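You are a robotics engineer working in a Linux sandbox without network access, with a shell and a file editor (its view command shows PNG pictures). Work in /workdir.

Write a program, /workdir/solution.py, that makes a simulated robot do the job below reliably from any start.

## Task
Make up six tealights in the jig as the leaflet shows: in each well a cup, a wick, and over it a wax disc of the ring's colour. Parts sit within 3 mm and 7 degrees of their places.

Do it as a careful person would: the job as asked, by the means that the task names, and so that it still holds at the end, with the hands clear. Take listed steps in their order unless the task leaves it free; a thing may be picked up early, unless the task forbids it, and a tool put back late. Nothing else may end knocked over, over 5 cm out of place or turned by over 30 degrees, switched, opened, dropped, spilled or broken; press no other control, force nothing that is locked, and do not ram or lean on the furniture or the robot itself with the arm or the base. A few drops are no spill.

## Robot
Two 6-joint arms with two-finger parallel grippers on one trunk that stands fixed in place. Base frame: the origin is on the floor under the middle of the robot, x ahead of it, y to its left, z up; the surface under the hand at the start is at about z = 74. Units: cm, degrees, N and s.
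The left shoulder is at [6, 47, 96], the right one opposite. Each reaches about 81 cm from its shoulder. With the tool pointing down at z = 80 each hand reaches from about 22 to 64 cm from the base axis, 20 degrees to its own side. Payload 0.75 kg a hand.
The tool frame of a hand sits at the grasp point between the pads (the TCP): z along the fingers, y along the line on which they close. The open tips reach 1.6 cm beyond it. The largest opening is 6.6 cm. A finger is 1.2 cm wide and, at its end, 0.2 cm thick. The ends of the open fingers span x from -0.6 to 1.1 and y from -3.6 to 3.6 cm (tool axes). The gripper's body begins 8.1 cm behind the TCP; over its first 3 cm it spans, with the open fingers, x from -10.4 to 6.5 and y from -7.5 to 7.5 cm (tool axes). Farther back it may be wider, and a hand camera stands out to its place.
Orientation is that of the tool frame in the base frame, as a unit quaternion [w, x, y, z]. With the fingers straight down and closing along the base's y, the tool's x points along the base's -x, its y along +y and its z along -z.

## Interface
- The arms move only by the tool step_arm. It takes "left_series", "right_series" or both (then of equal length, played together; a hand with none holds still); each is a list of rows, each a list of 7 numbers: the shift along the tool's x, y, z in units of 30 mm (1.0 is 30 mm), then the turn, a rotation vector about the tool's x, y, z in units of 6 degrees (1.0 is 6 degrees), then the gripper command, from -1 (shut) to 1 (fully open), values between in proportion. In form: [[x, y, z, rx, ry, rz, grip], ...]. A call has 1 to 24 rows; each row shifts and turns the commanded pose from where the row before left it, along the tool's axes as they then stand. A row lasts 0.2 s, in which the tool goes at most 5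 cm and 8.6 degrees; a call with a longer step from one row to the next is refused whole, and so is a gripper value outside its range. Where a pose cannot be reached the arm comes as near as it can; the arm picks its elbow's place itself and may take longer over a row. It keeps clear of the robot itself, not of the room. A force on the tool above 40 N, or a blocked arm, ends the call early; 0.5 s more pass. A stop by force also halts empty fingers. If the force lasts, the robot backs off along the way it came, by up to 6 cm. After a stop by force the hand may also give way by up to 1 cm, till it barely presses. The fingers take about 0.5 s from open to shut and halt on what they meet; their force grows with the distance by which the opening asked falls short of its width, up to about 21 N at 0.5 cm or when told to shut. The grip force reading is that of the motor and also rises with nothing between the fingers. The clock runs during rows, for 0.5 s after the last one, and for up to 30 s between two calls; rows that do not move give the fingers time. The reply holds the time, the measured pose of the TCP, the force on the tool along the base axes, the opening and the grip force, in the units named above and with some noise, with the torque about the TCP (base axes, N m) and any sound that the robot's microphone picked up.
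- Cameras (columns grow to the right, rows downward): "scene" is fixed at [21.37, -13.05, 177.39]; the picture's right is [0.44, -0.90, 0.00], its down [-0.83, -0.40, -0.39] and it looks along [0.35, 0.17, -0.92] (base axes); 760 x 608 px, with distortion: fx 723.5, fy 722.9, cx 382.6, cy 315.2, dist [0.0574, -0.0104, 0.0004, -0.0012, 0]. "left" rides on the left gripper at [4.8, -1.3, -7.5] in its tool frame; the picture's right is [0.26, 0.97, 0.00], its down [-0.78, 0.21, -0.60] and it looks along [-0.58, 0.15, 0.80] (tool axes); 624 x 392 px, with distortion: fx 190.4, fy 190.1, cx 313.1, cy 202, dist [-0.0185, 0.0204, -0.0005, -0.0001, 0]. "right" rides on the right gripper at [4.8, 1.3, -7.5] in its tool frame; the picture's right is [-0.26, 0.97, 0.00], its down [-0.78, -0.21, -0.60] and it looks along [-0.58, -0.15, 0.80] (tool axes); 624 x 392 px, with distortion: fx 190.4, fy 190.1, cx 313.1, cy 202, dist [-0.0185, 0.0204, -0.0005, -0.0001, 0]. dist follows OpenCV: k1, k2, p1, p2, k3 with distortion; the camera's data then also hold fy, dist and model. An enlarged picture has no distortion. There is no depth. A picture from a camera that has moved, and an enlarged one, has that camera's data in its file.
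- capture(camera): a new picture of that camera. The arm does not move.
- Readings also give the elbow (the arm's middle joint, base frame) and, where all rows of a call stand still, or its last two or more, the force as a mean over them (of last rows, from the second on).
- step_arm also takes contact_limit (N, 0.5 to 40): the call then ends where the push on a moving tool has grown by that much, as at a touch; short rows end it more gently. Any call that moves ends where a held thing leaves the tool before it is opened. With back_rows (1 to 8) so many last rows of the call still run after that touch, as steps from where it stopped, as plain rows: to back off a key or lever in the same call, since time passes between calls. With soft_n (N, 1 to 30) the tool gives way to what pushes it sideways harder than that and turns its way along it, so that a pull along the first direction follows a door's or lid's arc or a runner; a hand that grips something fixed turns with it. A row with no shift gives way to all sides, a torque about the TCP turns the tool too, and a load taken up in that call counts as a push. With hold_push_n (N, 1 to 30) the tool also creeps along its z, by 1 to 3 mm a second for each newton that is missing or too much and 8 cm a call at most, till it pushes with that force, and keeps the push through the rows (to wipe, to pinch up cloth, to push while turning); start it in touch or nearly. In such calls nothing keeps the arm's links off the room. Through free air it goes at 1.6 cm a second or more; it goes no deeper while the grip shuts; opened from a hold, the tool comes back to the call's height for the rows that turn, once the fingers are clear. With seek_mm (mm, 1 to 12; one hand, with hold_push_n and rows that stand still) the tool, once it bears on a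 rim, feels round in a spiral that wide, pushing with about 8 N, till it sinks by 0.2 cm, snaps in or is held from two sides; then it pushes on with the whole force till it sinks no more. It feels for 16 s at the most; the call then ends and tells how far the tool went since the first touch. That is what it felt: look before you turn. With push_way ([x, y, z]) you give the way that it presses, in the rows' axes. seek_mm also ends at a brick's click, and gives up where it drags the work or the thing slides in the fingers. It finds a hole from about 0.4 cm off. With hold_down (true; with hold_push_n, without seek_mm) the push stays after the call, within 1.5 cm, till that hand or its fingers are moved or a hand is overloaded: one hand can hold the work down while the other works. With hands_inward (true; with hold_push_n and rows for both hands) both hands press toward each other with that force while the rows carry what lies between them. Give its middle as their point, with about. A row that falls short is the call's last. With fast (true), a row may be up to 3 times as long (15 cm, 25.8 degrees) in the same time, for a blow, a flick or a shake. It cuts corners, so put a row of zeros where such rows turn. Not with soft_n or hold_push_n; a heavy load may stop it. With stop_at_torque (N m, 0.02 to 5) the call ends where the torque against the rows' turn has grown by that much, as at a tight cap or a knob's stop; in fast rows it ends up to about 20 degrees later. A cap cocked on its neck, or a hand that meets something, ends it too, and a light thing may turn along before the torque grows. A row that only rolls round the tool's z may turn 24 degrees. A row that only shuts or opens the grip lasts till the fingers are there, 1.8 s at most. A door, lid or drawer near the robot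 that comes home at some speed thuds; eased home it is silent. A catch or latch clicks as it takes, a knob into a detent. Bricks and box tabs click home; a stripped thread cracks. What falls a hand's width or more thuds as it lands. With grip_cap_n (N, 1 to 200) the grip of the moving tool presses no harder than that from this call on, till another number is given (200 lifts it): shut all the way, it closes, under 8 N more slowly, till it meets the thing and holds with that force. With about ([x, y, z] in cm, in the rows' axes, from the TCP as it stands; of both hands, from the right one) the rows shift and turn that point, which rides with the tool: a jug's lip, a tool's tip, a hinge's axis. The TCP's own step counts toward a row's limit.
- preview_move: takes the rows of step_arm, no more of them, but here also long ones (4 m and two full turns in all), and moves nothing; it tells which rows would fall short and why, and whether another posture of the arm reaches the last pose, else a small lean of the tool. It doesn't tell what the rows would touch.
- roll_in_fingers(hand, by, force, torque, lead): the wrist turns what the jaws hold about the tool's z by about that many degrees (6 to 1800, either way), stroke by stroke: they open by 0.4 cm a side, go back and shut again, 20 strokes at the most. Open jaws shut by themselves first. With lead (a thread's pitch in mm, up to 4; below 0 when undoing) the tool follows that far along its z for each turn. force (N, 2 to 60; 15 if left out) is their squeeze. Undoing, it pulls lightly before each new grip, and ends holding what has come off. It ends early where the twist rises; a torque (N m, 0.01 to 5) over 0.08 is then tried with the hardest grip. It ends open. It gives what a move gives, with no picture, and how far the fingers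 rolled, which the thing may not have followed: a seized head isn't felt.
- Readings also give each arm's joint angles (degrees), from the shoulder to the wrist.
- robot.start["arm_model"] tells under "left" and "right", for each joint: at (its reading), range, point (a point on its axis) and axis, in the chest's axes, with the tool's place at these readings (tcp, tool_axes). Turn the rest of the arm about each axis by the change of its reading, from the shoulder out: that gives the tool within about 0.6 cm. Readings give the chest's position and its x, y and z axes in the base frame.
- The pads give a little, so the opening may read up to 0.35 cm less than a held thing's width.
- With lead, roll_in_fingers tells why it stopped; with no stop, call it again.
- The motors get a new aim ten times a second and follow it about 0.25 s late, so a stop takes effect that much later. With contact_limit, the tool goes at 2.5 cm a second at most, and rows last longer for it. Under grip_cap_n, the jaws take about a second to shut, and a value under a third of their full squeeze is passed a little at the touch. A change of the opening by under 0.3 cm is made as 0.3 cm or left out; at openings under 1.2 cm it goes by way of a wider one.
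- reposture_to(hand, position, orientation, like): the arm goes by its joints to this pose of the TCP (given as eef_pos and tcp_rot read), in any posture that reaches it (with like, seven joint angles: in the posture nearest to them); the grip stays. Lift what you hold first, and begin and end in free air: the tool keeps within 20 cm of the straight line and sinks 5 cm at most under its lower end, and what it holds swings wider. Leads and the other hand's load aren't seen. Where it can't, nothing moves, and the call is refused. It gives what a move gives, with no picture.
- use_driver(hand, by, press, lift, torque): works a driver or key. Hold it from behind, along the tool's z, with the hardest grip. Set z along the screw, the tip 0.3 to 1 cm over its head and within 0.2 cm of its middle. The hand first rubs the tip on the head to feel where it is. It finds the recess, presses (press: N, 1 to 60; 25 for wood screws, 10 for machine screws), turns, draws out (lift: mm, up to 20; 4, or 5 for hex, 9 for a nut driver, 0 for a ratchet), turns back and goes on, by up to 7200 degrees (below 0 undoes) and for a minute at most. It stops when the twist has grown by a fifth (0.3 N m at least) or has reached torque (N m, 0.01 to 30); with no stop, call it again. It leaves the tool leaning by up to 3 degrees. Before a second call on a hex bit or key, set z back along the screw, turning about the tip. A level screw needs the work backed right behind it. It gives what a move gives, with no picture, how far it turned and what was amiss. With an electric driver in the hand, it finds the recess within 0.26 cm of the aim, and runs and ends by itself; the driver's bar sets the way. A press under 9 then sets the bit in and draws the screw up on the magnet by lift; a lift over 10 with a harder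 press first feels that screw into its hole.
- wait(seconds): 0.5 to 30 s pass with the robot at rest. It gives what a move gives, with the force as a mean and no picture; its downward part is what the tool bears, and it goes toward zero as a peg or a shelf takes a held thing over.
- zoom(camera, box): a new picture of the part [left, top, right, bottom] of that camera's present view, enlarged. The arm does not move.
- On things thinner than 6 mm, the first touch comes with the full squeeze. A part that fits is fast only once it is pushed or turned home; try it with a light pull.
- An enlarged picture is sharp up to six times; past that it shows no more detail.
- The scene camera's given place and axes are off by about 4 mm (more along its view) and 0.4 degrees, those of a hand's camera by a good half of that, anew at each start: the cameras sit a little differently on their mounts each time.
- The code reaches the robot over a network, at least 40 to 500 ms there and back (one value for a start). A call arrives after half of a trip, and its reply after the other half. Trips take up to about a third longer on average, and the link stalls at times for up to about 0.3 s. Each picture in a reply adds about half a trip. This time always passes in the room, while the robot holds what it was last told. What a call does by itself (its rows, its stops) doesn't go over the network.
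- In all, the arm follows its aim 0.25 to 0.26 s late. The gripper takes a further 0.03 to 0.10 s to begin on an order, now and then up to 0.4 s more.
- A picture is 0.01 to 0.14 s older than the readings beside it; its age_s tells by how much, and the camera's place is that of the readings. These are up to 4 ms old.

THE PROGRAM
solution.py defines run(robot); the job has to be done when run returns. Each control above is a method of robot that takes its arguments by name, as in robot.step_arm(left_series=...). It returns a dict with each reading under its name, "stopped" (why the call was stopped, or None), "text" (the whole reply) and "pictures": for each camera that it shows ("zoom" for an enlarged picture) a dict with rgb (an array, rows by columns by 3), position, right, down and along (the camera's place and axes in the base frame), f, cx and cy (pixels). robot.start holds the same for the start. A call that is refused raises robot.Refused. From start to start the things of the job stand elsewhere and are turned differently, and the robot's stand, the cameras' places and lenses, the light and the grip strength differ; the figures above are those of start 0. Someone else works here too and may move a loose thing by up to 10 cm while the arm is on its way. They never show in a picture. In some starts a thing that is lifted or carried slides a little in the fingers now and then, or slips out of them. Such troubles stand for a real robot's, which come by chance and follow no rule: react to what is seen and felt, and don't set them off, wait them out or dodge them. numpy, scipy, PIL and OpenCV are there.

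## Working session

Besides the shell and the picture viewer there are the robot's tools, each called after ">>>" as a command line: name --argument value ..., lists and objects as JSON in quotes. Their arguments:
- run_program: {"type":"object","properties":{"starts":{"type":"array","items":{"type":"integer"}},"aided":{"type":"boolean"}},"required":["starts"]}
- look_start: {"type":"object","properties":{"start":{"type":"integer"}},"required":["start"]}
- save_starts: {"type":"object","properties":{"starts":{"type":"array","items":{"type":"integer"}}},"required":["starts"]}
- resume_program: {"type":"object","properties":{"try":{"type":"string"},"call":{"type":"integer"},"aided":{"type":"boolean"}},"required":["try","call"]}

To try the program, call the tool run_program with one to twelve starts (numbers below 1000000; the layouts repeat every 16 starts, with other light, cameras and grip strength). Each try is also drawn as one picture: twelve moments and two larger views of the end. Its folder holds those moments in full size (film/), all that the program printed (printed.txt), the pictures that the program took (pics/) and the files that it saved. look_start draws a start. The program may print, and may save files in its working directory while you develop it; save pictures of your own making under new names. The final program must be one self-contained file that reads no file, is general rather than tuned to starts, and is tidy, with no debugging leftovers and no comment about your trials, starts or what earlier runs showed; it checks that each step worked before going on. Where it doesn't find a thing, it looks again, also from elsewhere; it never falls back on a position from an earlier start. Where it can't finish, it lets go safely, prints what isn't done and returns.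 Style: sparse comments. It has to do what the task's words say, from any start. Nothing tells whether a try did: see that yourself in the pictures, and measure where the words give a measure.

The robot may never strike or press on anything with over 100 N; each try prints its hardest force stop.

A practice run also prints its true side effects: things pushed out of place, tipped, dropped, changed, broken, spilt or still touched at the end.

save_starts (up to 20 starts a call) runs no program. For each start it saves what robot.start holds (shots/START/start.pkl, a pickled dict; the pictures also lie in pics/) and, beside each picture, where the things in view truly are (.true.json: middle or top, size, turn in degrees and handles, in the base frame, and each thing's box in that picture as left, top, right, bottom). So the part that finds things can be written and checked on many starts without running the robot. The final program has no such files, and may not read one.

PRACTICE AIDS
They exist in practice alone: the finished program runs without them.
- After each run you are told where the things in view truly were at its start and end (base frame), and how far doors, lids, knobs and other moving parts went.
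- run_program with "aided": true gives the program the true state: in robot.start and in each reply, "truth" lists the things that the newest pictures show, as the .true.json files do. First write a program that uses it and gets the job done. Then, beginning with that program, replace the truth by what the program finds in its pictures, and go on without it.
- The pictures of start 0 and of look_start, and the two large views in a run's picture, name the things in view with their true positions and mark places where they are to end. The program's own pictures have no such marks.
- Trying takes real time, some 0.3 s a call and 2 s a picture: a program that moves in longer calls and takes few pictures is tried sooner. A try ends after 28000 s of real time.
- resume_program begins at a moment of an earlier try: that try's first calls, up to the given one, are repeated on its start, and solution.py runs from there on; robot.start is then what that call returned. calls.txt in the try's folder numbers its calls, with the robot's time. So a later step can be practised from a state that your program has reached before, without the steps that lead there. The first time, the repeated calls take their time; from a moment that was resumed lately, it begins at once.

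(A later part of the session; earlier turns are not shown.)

```bash
cd /workdir && cat dev/p2_arm.py
```

```text
# ---------------------------------------------------------------- arms

# Cross-sections of a finger in the tool frame, from its tip back.
FINGER = np.array([[[x, y, z] for x in xs for y in ys] for z, xs, ys in (
    (1.6, (-0.6, 0.75), (0, 0.25)), (-4, (-1.7, 1.9), (0.2, 2.8)), (-7, (-2.3, 3), (0.3, 3)))])
OPEN = 6.6


def past_fingers(view, p, R, width):
    for side, piece in product((-1, 1), (FINGER[:2], FINGER[1:])):
        view = view.without(p + (piece.reshape(-1, 3) + [0, width / 2, 0]) * [1, side, 1] @ R.T, 0.06)
    return replace(view, tool=(p, R))


class Stopped(Exception):
    """A move ended early."""


class Arm:
    """One arm, with a fitted model of where its hand truly is and of the friction in its joints."""

    PRIOR = np.r_[rad([2.5] * 6 + [0.1, 2, 2, 2, 2, 0.1]), [0.5] * 3, rad([0.3] * 3), [0.2] * 3, rad([0.3] * 3)]
    LAG = rad([[-0.17, -0.74, -0.1, -0.13, -0.3, -0.15], [0.17, 0.16, 0.56, 0.13, 0.15, 0.15]])
    LAG_PER_CM = rad([[0, 0.021, 0, 0.08, 0.04, 0], [0, 0.051, 0, 0.08, 0.04, 0]])

    def __init__(self, robot, side):
        self.robot, self.side, self.outward = robot, side, 1 if side == 'left' else -1
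        self.chain = Chain(robot.start['arm_model'][side], np.round(robot.start['chest position'], 1))
        self.fault, self.sightings = np.zeros(24), []
        self.extra_lag, self.way = np.zeros((2, 6)), np.zeros(6, int)
        self.read(robot.start)
        self.lose_step()
        self.opening, self.lens = OPEN, robot.start['pictures'][side]
        p, R = self.chain.pose(self.q)
        self.mount = R.T @ (self.lens['position'] - p), R.T @ camera_axes(self.lens)
        self.sight = past_fingers(View.of(self.lens, *self.mount), np.zeros(3), np.eye(3), OPEN)

    def read(self, reply):
        R = Rotation.from_quat(np.roll(reply[self.side + '_tcp_rot'], -1)).as_matrix()
        self.q = self.chain.joints(np.array(reply[self.side + '_eef_pos']), R)
        self.width, self.posture = reply[self.side + '_width'], list(reply[self.side + '_joint angles'])
        return reply

    def pose(self, q=None, fault=None):
        """The true pose of the tool: joint offsets, sag under the hand's weight and a shift of the base."""
        q, x = self.q if q is None else q, self.fault if fault is None else fault
        p, R = self.chain.pose(q + x[:6] - x[6:12] * self.chain.levers(q, 13)[..., 2, :] / 30)
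        base = turn(x[15:18])
        return (p - self.chain.shoulder) @ base.T + self.chain.shoulder + x[12:15], base @ R

    def camera(self, q=None, fault=None):
        x = self.fault if fault is None else fault
        p, R = self.pose(q, x)
        return p + R @ (self.mount[0] + x[18:21]), R @ turn(x[21:24]) @ self.mount[1]

    def solve(self, p, R):
        """The readings at which the tool truly has this pose."""
        q = goal = self.chain.joints(p, R)
        for _ in range(4):
            q = q + wrap(goal - self.chain.joints(*self.pose(q)))
        return q

    def reaches(self, points, R):
        return self.chain.margin(self.solve(points, np.tile(R, (len(points), 1, 1)))) > -2

    def within_reach(self, p, R):
        """The point, drawn toward the shoulder as far as it takes to reach it."""
        points = p + np.arange(20)[:, None] * unit((self.chain.shoulder - p) * [1, 1, 0])
        return points[np.argmax(self.reaches(points, R))]

    def calibrate(self):
        q, position, axes = (np.array(column) for column in zip(*self.sightings))

        def misfit(x):
            p, R = self.camera(q, x)
            spin = rotvec(R @ np.swapaxes(axes, 1, 2))
            shift = p - position + np.cross(spin, 12 * axes[..., 2])
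            return np.r_[shift.ravel() / 0.03, spin.ravel() / rad(0.08), x / self.PRIOR]

        self.fault = least_squares(misfit, self.fault, x_scale=self.PRIOR, loss='soft_l1', f_scale=2).x

    def look(self, points=None):
        """A hand-camera picture, enlarged on the given points."""
        box = frame(self.lens, *self.camera(), points)
        picture = self.robot.zoom(camera=self.side, box=box)['pictures']['zoom']
        R = camera_axes(picture) @ self.mount[1].T
        self.q = self.chain.joints(picture['position'] - R @ self.mount[0], R)
        return past_fingers(View.of(picture, *self.camera()), *self.pose(), self.width)

    def lag(self, q):
        """How far each joint trails its command, going down and going up."""
        return self.LAG + self.LAG_PER_CM * self.chain.levers(q, 13)[2] + self.extra_lag

    def lose_step(self):
        self.aim, self.command, self.sent, self.in_step = self.q, self.q, self.chain.pose(self.q), False

    def sync(self):
        """Make the robot's commanded pose equal to the one kept here. Only for free air."""
        command = self.q + self.lag(self.q).mean(0)
        p, R = self.chain.pose(command)
        orientation = np.roll(Rotation.from_matrix(R).as_quat(), 1)
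        try:
            self.read(self.robot.reposture_to(hand=self.side, position=p.tolist(), orientation=orientation.tolist(),
                                              like=self.posture))
        except self.robot.Refused:
            return
        self.aim, self.command, self.sent, self.in_step = self.q, command, (p, R), True

    def send(self, commands, **options):
        rows, (p, R) = [], self.sent
        for command in commands:
            there, turned = self.chain.pose(command)
            angle = max(norm(rotvec(R.T @ turned)), *abs(command - self.command))
            count = int(max(norm(there - p) / 4.6, deg(angle) / 8)) + 1
            for there, turned in zip(*self.chain.pose(np.linspace(self.command, command, count + 1)[1:])):
                shift, spin = np.round(R.T @ (there - p), 2), np.round(deg(rotvec(R.T @ turned)), 2)
                rows.append([*shift / 3, *spin / 6, self.opening / 3.3 - 1])
                p, R = p + R @ shift, R @ turn(rad(spin))
            self.command, self.sent = command, (p, R)
        for batch in np.array_split(np.array(rows), (len(rows) + 23) // 24):
            reply = self.read(self.robot.step_arm(**{self.side + '_series': batch.tolist()}, **options))
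            if reply['stopped'] or 'out of reach' in reply['text']:
                self.lose_step()
                raise Stopped(reply['stopped'] or f'the {self.side} hand fell short')

    def follow(self, path, learn=True, **options):
        """Run through joint readings, leading each moving joint by its friction."""
        commands, start = [], self.q
        for q in path:
            moving, lag = abs(q - self.aim) > 1e-5, self.lag(q)
            self.way = np.where(moving, q > self.aim, self.way)
            lead = np.where(moving, lag[self.way, range(6)], lag.mean(0))
            if not commands:
                commands.append(self.aim + 0.7 * lead + 0.3 * lag.mean(0))
            commands.append(q + lead)
            self.aim = q
        self.send(commands + commands[-1:], **options)
        if learn:
            moved = moving & ((self.q - start) * (2 * self.way - 1) > rad(0.5))
            self.extra_lag[self.way, range(6)] += 0.25 * moved * np.clip(self.aim - self.q, -0.008, 0.008)

    def move(self, points, R, step=2.0, **options):
        """Go straight to each point in turn."""
        path, (p0, R0) = [], self.pose(self.aim)
        for p in np.reshape(points, (-1, 3)):
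            spin = rotvec(R @ R0.T)
            share = eased(max(norm(p - p0) / step, deg(norm(spin)) / (2.5 * step)))
            path.extend(self.solve(p0 + share * (p - p0), turn(share * spin) @ R0))
            p0, R0 = p, R
        self.follow(path, **options)

    def raised(self, q, height):
        """The joint angles with the shoulder lifted till the TCP is at least that high."""
        for _ in range(2):
            lift = np.maximum(height - self.pose(q)[0][..., 2], 0) / self.chain.levers(q, 0)[..., 2, 1]
            q = q + lift[..., None] * np.eye(6)[1]
        return q

    def sweep(self, stops, step=3.5):
        """Turn the joints evenly from stop to stop, without letting the tool dip."""
        if not self.in_step:
            self.sync()
        path, start = [], self.aim
        for stop in stops:
            p, R = self.pose(np.linspace(start, stop, 20))
            length = norm(np.diff(p, axis=0), axis=1).sum()
            spin = deg(norm(rotvec(R[1:] @ np.swapaxes(R[:-1], 1, 2)), axis=1)).sum()
            share = eased(max(length / step, spin / (2 * step)))
            q = self.raised(start + share * (stop - start), p[0, 2] + share[:, 0] * (p[-1, 2] - p[0, 2]))
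            path.extend(self.raised(q, self.pose(q)[0][:, 2] + 2 * np.maximum(0.3 - self.chain.clearance(q), 0)))
            start = stop
        self.follow(path)

    def travel(self, p, R, height=84.0):
        """Rise to the height, swing round and come down on the pose."""
        ends = self.aim, self.solve(p, R)
        self.sweep([self.raised(q, height) for q in ends if self.pose(q)[0][2] < height - 0.3] + [ends[1]])

    def settle(self, p, sideways, upward, tries, point=np.zeros(3), keep_pressing=False):
        """Nudge the joints till a point of the tool is at p. The shoulder sticks badly on its way up."""
        tolerance, push = np.array([sideways, sideways, upward]), np.zeros((2, 6))
        masks = [np.r_[mask, 0] for mask in np.ndindex(2, 2, 2, 2, 2) if 0 < sum(mask) < 4]
        for attempt in range(tries + 1):
            tcp, R = self.pose()
            miss, self.aim = (p - tcp - R @ point) / tolerance, self.q
            last = attempt == tries or max(norm(miss[:2]), abs(miss[2])) < 1
            if attempt == tries and norm(miss * tolerance) > 0.15 and not keep_pressing:
                self.send([self.q + self.lag(self.q).mean(0)])
            if norm(miss * tolerance) > (1.5 if not last else 0.6 if keep_pressing else 0.2 + norm(tolerance)):
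                raise Stopped(f'the {self.side} hand is held up')
            if last:
                return
            J = self.chain.levers(self.q, -point[2]) / tolerance[:, None]
            steps = [np.clip(mask * np.linalg.lstsq(J * mask, miss, rcond=None)[0], -0.035, 0.035) for mask in masks]
            step = min(steps, key=lambda s: norm(J @ s - miss) + 0.25 * np.count_nonzero(s) + 1.5 * (s[1] > 0)
                       + 0.5 * deg(norm(s)))
            way, lag, self.aim = (step > 0).astype(int), self.lag(self.q), self.q + step
            self.send([self.aim + np.where(step, (lag + push)[way, range(6)], lag.mean(0))] * 2)
            short = (step != 0) * (self.aim - self.q)
            push[way, range(6)] += 0.6 * short + rad(0.04) * np.sign(step) * (short * step > 0.7 * step ** 2)
            push = np.clip(push, -0.012, 0.012)

    def arc(self, point):
        """How a point of the tool moves for each centimetre that the shoulder alone raises it."""
        lever = self.chain.levers(self.q, -point[2])[:, 1]
        return lever / lever[2]

    def dip(self, point, height):
        """Lower a point of the tool to that height, if it will go. Joints that are left at rest add no scatter."""
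        for attempt in range(4):
            p, R = self.pose()
            excess, self.aim = (p + R @ point)[2] - height, self.q
            if excess < 0.12 or attempt == 3:
                return excess < 0.2
            self.follow([self.q - excess / self.chain.levers(self.q, 0)[2, 1] * np.eye(6)[1]], learn=False)

    def fingers(self, opening, force=200):
        self.opening = opening
        self.send([self.command] * 2, grip_cap_n=force)

    def park(self):
        self.travel(*self.pose(self.chain.station(-self.outward * 66, 22, 98)), 88)
        self.sync()

    def come_round(self):
        """From far out to the side, fold in close to the base before swinging past the furniture there."""
        if self.outward * self.q[0] > rad(45):
            for bearing, radius, roll in ((90, 35, -90), (90, 11, -90), (0, 11, -90), (-20, 27, 0)):
                self.sweep([self.chain.station(self.outward * bearing, radius, 107, self.outward * roll)], 2.5)


def eased(count):
    """Shares of a way for about so many rows, slower at both ends."""
    t = np.linspace(0, 1, int(count * 1.25) + 3)[1:, None]
    return t - 0.6 * np.sin(2 * np.pi * t) / (2 * np.pi)
```

```bash
cd /workdir && cat dev/lg.sh; ls runs/066_start116 | head; grep -n "not in the fingers" -B8 -A25 runs/066_start116/printed.txt | cut -c1-240 | head -70
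```

```text
#!/bin/sh
# lg.sh run from to
awk -v a=$2 -v b=$3 '{ if ($1 ~ /^[0-9]+$/) n=$1; if (n>=a && n<=b) print }' /workdir/runs/$1/printed.txt | grep -v "^  *$\|^t [0-9]" | sed 's/   */ /g' | cut -c1-150
calls.txt
film
film.png
log.pkl
pics
printed.txt
solution.py
136- 216   930   ident <wick [ 32.67 -17.01  74.76] t101@-2 s0.64> hover 0.04
137- 217   930 set aside
138- 219   940   ident <wick [ 32.72 -16.99  74.7 ] t101@-2 s0.62> hover -0.02
139- 220   940   grasp right  tilt 26 beta 75 [1.44 0.   1.91] q [ 37.  34. -74.  20.  72.  31.] room [0.08]
140- 222   949   ident <wick [ 32.75 -16.99  74.85] t101@-2 s0.69> hover 0.12
141- 223   949   grasp right  tilt 26 beta 75 [1.44 0.   1.91] q [ 37.  34. -73.  20.  72.  31.] room [0.08]
142- 223   961     settle [-0.3  0.2  0.1] (0.1, 0.06, 6) [-7.1, -5.2, -1.2]
143- 225   969   held [0.94 0.   1.78] beta 74 d [-0.43  0.   -0.15] 0.6 deg s0.16 w 0.00
144:the wick is not in the fingers as it was
145- 226   989     settle [ 0.2 -0.3  0.2] (0.3, 0.08, 4) [-5.6, -1.4, -0.9]
146- 226   990 STOPPED stopped in row 1 (right hand): the force on the tool passed its limit at 40 N (the readings are from after the stop); the commanded pose is now the measured one
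147-stopped in row 1 (right hand): the force on the tool passed its limit at 40 N (the readings are from after the stop); the commanded pose is now the measured one
148- 246  1002 survey [34.41 -0.53 76.2 ] 6.33 [0, 1, 6] [0, 1, 6]
149- 249  1045   ident <wick [ 33.41 -15.64  74.6 ] t101@-18 s0.62> hover -0.13
150- 250  1045   grasp right  tilt 34 beta 68 [1.36 0.   2.13] q [ 33.  31. -71.  30.  74.  38.] room [0.06]
151- 252  1054   ident <wick [ 33.42 -15.65  74.76] t101@-19 s0.70> hover 0.03
152- 253  1054   grasp right  tilt 33 beta 68 [1.36 0.   2.13] q [ 33.  31. -72.  30.  74.  39.] room [0.06]
153- 253  1065     settle [-0.1  0.4 -0.4] (0.1, 0.06, 6) [-1.3, -1.5, 2.4]
154- 255  1072   held [ 1.28 -0.01  2.06] beta 67 d [-0.07 -0.01 -0.03] 0.2 deg s0.38 w 0.09
155- 256  1089     settle [0.8 0.4 0.2] (0.3, 0.08, 4) [-2.0, -1.6, 2.7]
156- 258  1097   ident <wick [ 32.44 -17.05  74.02] t0@-103 s0.75> hover 0.02
157- 259  1097 set aside
158- 261  1110   ident <wick [ 32.38 -16.97  74.04] t0@134 s0.50> hover 0.04
159- 262  1110   grasp right  tilt 7 beta 8 [ 0.4  -0.    3.43] q [  47.   53. -103.    4.   33.   -6.] room [1.65]
160- 262  1124     settle [ 0.2 -0.4  0.1] (0.1, 0.06, 6) [3.9, 4.7, -1.4]
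161- 264  1131   held [ 0.17 -0.02  3.4 ] beta 7 d [-0.15 -0.02 -0.05] 0.8 deg s0.61 w 0.13
162- 267  1137   held [ 0.16 -0.02  3.4 ] beta 7 d [-0.01 -0.01 -0.  ] 0.1 deg s0.53 w 0.13
163- 269  1137   jig d [-0.03 -0.02  0.02] 0.02 deg q0.82
164- 269  1141     settle [-1.  -0.6 -0.4] (0.3, 0.5, 3) [0.6, 2.8, 2.7]
165- 269  1157     settle [1.2 1.1 1.6] (0.05, 0.08, 12) [-0.3, -0.5, -1.5]
166- 271  1164 SEATED 4 <wick [41.37 -3.08 75.67] t0@73 s0.49> off [ 0.07 -0.01  0.  ]
167- 274  1171   ident <cdisc [ 47.09 -23.95  74.87] t0@126 s0.91> hover -0.03
168- 275  1171   grasp right  tilt 0 beta 0 [ 0.  -0.   2.1] q [ 28.  39. -76.   3.  54.  -5.] room [0.38]
169- 275  1181     settle [ 0.4 -0.3  0.6] (0.1, 0.06, 6) [0.0, -0.7, 2.3]
--
193- 307  1271     settle [-0.1  0.1 -0.9] (0.05, 0.12, 16) [-2.7, -5.0, 1.4]
194- 307  1273 DIP 1 [-0.5 -0.8  0. ] depth 0.36 [-6.8, -10.5, 2.8]
195- 308  1273 firm d [ 0.07  0.01 -0.04] 0.2 deg s0.67 w 3.39
196- 311  1281 SEATED 2 <disc [34.74 -3.82 75.72] t0@84 s0.80> off [-0.02 -0.04 -0.04]
197- 314  1288   ident <cdisc [ 54.22 -23.71  74.9 ] t0@-168 s0.91> hover -0.00
198- 315  1288   grasp right  tilt 15 beta 15 [0.4  0.   2.21] q [ 24.  36. -72.   4.  40.  -4.] room [0.38]
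199- 315  1295     settle [-0.2  0.9  0.1] (0.1, 0.06, 6) [-7.7, -3.2, 3.4]
200- 317  1305   held [ 0.05 -0.    2.05] beta 16 d [-0.38 -0.   -0.17] 0.8 deg s0.04 w 0.00
201:the disc is not in the fingers as it was
202- 338  1313 survey [34.41 -0.53 76.2 ] 6.33 [0, 0, 4] [0, 0, 4]
203- 341  1354   ident <cdisc [ 47.78 -18.53  74.91] t0@-164 s0.92> hover 0.01
204- 342  1354   grasp right  tilt 15 beta 15 [0.4  0.   2.21] q [ 34.  41. -82.  -1.  35.  11.] room [0.38]
205- 342  1362     settle [-0.  -0.5 -0.3] (0.1, 0.06, 6) [-8.6, -6.3, 3.0]
206- 344  1370   held [ 0.42 -0.03  2.23] beta 16 d [ 0.06 -0.03  0.03] 0.9 deg s0.80 w 3.37
207- 349  1381   held [ 0.42 -0.03  2.23] beta 16 d [0.   0.   0.01] 0.1 deg s0.68 w 3.37
208- 351  1381   jig d [-0.03 -0.02  0.05] -0.00 deg q0.85
209- 351  1381 SEATED 5 <wick [40.55  3.6  75.69] t0@-128 s0.56> off [-0.01  0.07 -0.  ]
210- 352  1387     settle [-0.3  0.8  1.6] (0.15, 0.2, 4) [-5.2, -8.5, -2.0]
211- 352  1390     settle [-0.1  0.3  0.1] (0.05, 0.1, 16) [-5.9, -9.0, -1.9]
212- 352  1392 DIP 1 [ 0.7 -0.5  0. ] depth 0.38 [0.8, -0.1, 2.7]
213- 353  1392 firm d [-0.01 -0.    0.02] 0.1 deg s0.68 w 3.37
214- 354  1399     settle [-0.4  0.1 -0.1] (0.05, 0.12, 16) [8.1, 10.7, -0.5]
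215- 354  1402 DIP 2 [0.1 0.3 0. ] depth 0.41 [-2.7, -3.5, 2.3]
216- 355  1402 firm d [-0.    0.01  0.03] 2.8 deg s0.77 w 3.37
217- 358  1410 SEATED 5 <disc [40.58  3.5  75.68] t0@75 s0.74> off [ 0.02 -0.01 -0.11]
218- 361  1419   ident <gdisc [ 58.15 -30.56  74.84] t0@-156 s0.91> hover -0.06
219- 362  1419   grasp right  tilt 8 beta 7 [0.2  0.   2.18] q [ 17.  30. -59.   2.  54.   6.] room [0.38]
220- 362  1426     settle [-0.2  0.  -0.6] (0.1, 0.06, 6) [-13.3, -4.0, 2.5]
221- 364  1434   held [ 0.2  -0.02  2.18] beta 9 d [ 0.06 -0.02  0.05] 1.6 deg s0.78 w 3.37
222- 369  1446   held [ 0.2  -0.03  2.19] beta 9 d [-0.01 -0.01  0.02] 0.0 deg s0.73 w 3.37
223- 371  1446   jig d [ 0.01  0.03 -0.01] -0.01 deg q0.83
224- 371  1446 SEATED 4 <wick [41.34 -3.08 75.69] t0@3 s0.53> off [ 0.04 -0.03  0.  ]
225- 372  1449     settle [ 1.2 -0.8  0.7] (0.15, 0.2, 4) [-0.1, 1.1, 3.3]
226- 372  1464     settle [-0.2  0.2  0.5] (0.05, 0.1, 16) [-6.3, -5.6, -1.5]
--
```

```bash
cd /workdir && cat dev/pics.py; cat dev/ld.py; ls runs/066_start116/pics | sed -n 220,240p; grep -n "" runs/066_start116/calls.txt | awk -F'[ \t]+' '{print}' | grep -n "98[0-9]\.\|99[0-9]\." | cut -c1-200 | head -30
```

```text
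exec(open('/workdir/dev/ld.py').read())
import json
def numbers(run): return sorted(int(os.path.basename(f).split('_')[0]) for f in glob.glob(f'/workdir/runs/{run}/pics/*_zoom.png'))
def pic(run,n):
    f=glob.glob(f'/workdir/runs/{run}/pics/{n:03d}_zoom.png')[0]; d=json.load(open(f[:-3]+'json')); d['rgb']=cv2.imread(f)[...,::-1]; return d
def thumb(run,n,w=300):
    im=cv2.imread(f'/workdir/runs/{run}/pics/{n:03d}_zoom.png'); h=im.shape[0]; x=(im.shape[1]-h)//2
    return label(cv2.resize((255*(im[:,x:x+h]/255)**.8).astype(np.uint8),(w,w),interpolation=cv2.INTER_AREA),n)
def by_call(run): return dict(zip([int(l.split()[0]) for l in open(f'/workdir/runs/{run}/calls.txt') if 'zoom' in l],numbers(run)))
import pickle,sys,glob,time,numpy as np,cv2
sys.path.insert(0,'/workdir/dev')
from plot import *
import os
for f in sorted(glob.glob('/workdir/dev/p[0-9]_*.py')): exec(compile(open(f).read(),f,'exec'))
np.set_printoptions(precision=2,suppress=True,linewidth=220)
Part.__repr__ = lambda s: '<%s%s %s t%.0f@%.0f s%.2f>' % (s.colour[:1], s.shape.name, s.p, s.tilt, deg(np.arctan2(s.axis[1], s.axis[0])), s.score)
def unpack(v):
    if isinstance(v,list): return [unpack(x) for x in v]
    if isinstance(v,tuple) and len(v) and isinstance(v[0],str):
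        if v[0]=='part': return Part({'cup':CUP,'wick':WICK,'disc':DISC}[v[1]],*v[2:])
        if v[0]=='view':
            im=v[1] if v[1].ndim==3 else cv2.imdecode(v[1],1); sh=im.shape[:2]
            return View(im.astype(np.float32),*v[2:6],np.unpackbits(v[6])[:sh[0]*sh[1]].reshape(sh) if len(v)>6 else np.pad(np.ones(np.subtract(sh,6),np.uint8),3))
    return v
class Log:
    def __init__(s,run): s.L=pickle.load(open(glob.glob(f'/workdir/runs/{run}*/log.pkl')[0],'rb'))
    def __len__(s): return len(s.L)
    def __getitem__(s,i):
        d={k:unpack(v) for k,v in s.L[i][1].items()}
        if 'tool' in d: d['v'].tool=d['tool']
        return d
    def tags(s,t): return [i for i,x in enumerate(s.L) if x[0]==t]
load=Log
def bgr(v,g=0.7): return np.ascontiguousarray((255*(np.clip(v.image,0,255)/255)**g).astype(np.uint8)[...,::-1])
def dots(im,v,P,c=(0,0,255),r=1):
    for u in v.project(np.reshape(P,(-1,3))): cv2.circle(im,(int(round(u[0]*8)),int(round(u[1]*8))),r*8,c,-1,cv2.LINE_AA,3)
    return im
def label(im,t): cv2.putText(im,str(t),(3,14),0,.45,(0,255,255)); return im
def show(L,items,path,n=4,half=2.8,scale=62,raw=False):
    """items: (look index, part index or Part or None)"""
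    ims=[]
    for i,j in items:
        v=L[i]['v']; part=L[j]['part'] if isinstance(j,int) else j
        if isinstance(part,Part): pv=v.patch(part.middle,half,scale)
        else: pv=v.patch(part,half,scale)
        im=bgr(pv); im[pv.free==0]=(im[pv.free==0]*0.75).astype(np.uint8)
        if isinstance(part,Part) and not raw: dots(im,pv,part.shape.outline(part.p,part.R,pv)[0])
        ims.append(label(im,'%d %s'%(i,'%.2f'%agreement(part,[v]) if isinstance(part,Part) else '')))
    grid(ims,n,path)
def rh_map(items,rs,hs):
    """edge strength along circles (r,h) about the part's axis; items: (view, p, R)"""
    out=np.zeros((len(hs),len(rs))); ang=np.linspace(0,2*np.pi,90,endpoint=False)
    for v,p,R in items:
        o=heading(ang)@R.T; t=heading(ang+np.pi/2)@R.T
        for a,h in enumerate(hs):
            P=p+h*R[:,2]+rs[:,None,None]*o
            n=unit(np.cross(P-v.position,t))
            c=norm(v.colour(P+0.015*n)-v.colour(P-0.015*n),axis=-1); c=c/(c+20)
            out[a]+=(c*v.shows(P)).mean(1)
    return out/len(items)
def rh_show(M,rs,hs,k=4):
    im=cv2.resize((255*(M-M.min())/np.ptp(M)).astype(np.uint8),None,fx=k,fy=k,interpolation=cv2.INTER_CUBIC); im=cv2.cvtColor(im,8)[::-1].copy()
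    from scipy.ndimage import maximum_filter
    pk=np.argwhere((M==maximum_filter(M,9))&(M>M.min()+0.45*np.ptp(M)))
    for a,b in pk: cv2.putText(im,'%.2f,%.2f'%(rs[b],hs[a]),(max(0,b*k-70),max(10,im.shape[0]-a*k-6)),0,.4,(0,255,255))
    print([(round(rs[b],3),round(hs[a],2),round(M[a,b],2)) for a,b in pk])
    return im
def tile(L,i,c=None,part=None,half=2.4,scale=58,g=0.85):
    while L.L[i][0] not in ('look','scene','end'): i+=1
    v=L[i]['v']
    if c is None: c=part.middle if part else L[i]['tool'][0]+L[i]['tool'][1]@[0.1,0,2.6]
    pv=v.patch(np.array(c,float),half,scale); im=bgr(pv,g); im[pv.free==0]=(im[pv.free==0]*0.75).astype(np.uint8)
    if part: dots(im,pv,part.outline(part.p,part.R,pv)[0])
    return label(im,'%d %s'%(i,'%.2f'%agreement(part,[v]) if part else ''))
def bench(L,k=0):
    b=Bench.__new__(Bench); s=L[L.tags('survey')[k]]; t=L[L.tags('table')[0]]
    b.jig=Jig(); b.jig.p,b.jig.R=s['jig']; b.stacks=[{} for _ in range(6)]; b.doubted=[]; b.visits=[]; b.loose=[]; b.white={None:s['white']}; b.busy=None; b.colours=s['colours']
    T=Table.__new__(Table); T.jig=b.jig; T.scope=15; T.floor=t['floor'].astype(float).round(2); T.fixed=t['fixed'].astype(float).round(2); T.sure=cv2.erode(T.floor,np.ones((5,5))); b.table=T
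    T.points=np.dstack([T.CORNER+np.indices(T.CELLS).transpose(1,2,0)*T.PITCH,np.full(T.CELLS,T.MAT_TOP)]); T.off_mat=T.distances(T.floor==TABLE); T.near=T.far=T.fixed
    return b
def truth(start,name):
    import json
    return [t for t in json.load(open(f'/workdir/shots/{start%16}/pics/000_scene.true.json'))['things'] if name in t['name']]
282_zoom.png
292_zoom.json
292_zoom.png
294_zoom.json
294_zoom.png
296_zoom.json
296_zoom.png
298_zoom.json
298_zoom.png
299_zoom.json
299_zoom.png
307_zoom.json
307_zoom.png
310_zoom.json
310_zoom.png
312_zoom.json
312_zoom.png
314_zoom.json
314_zoom.png
322_zoom.json
322_zoom.png
558:558:558 981.8 s step_arm
559:559:559 985.3 s step_arm
560:560:560 986.4 s step_arm
561:561:561 987.5 s step_arm
562:562:562 988.6 s step_arm
563:563:563 989.5 s step_arm
564:564:564 991.8 s step_arm
565:565:565 992.7 s reposture_to
566:566:566 996.8 s step_arm
```

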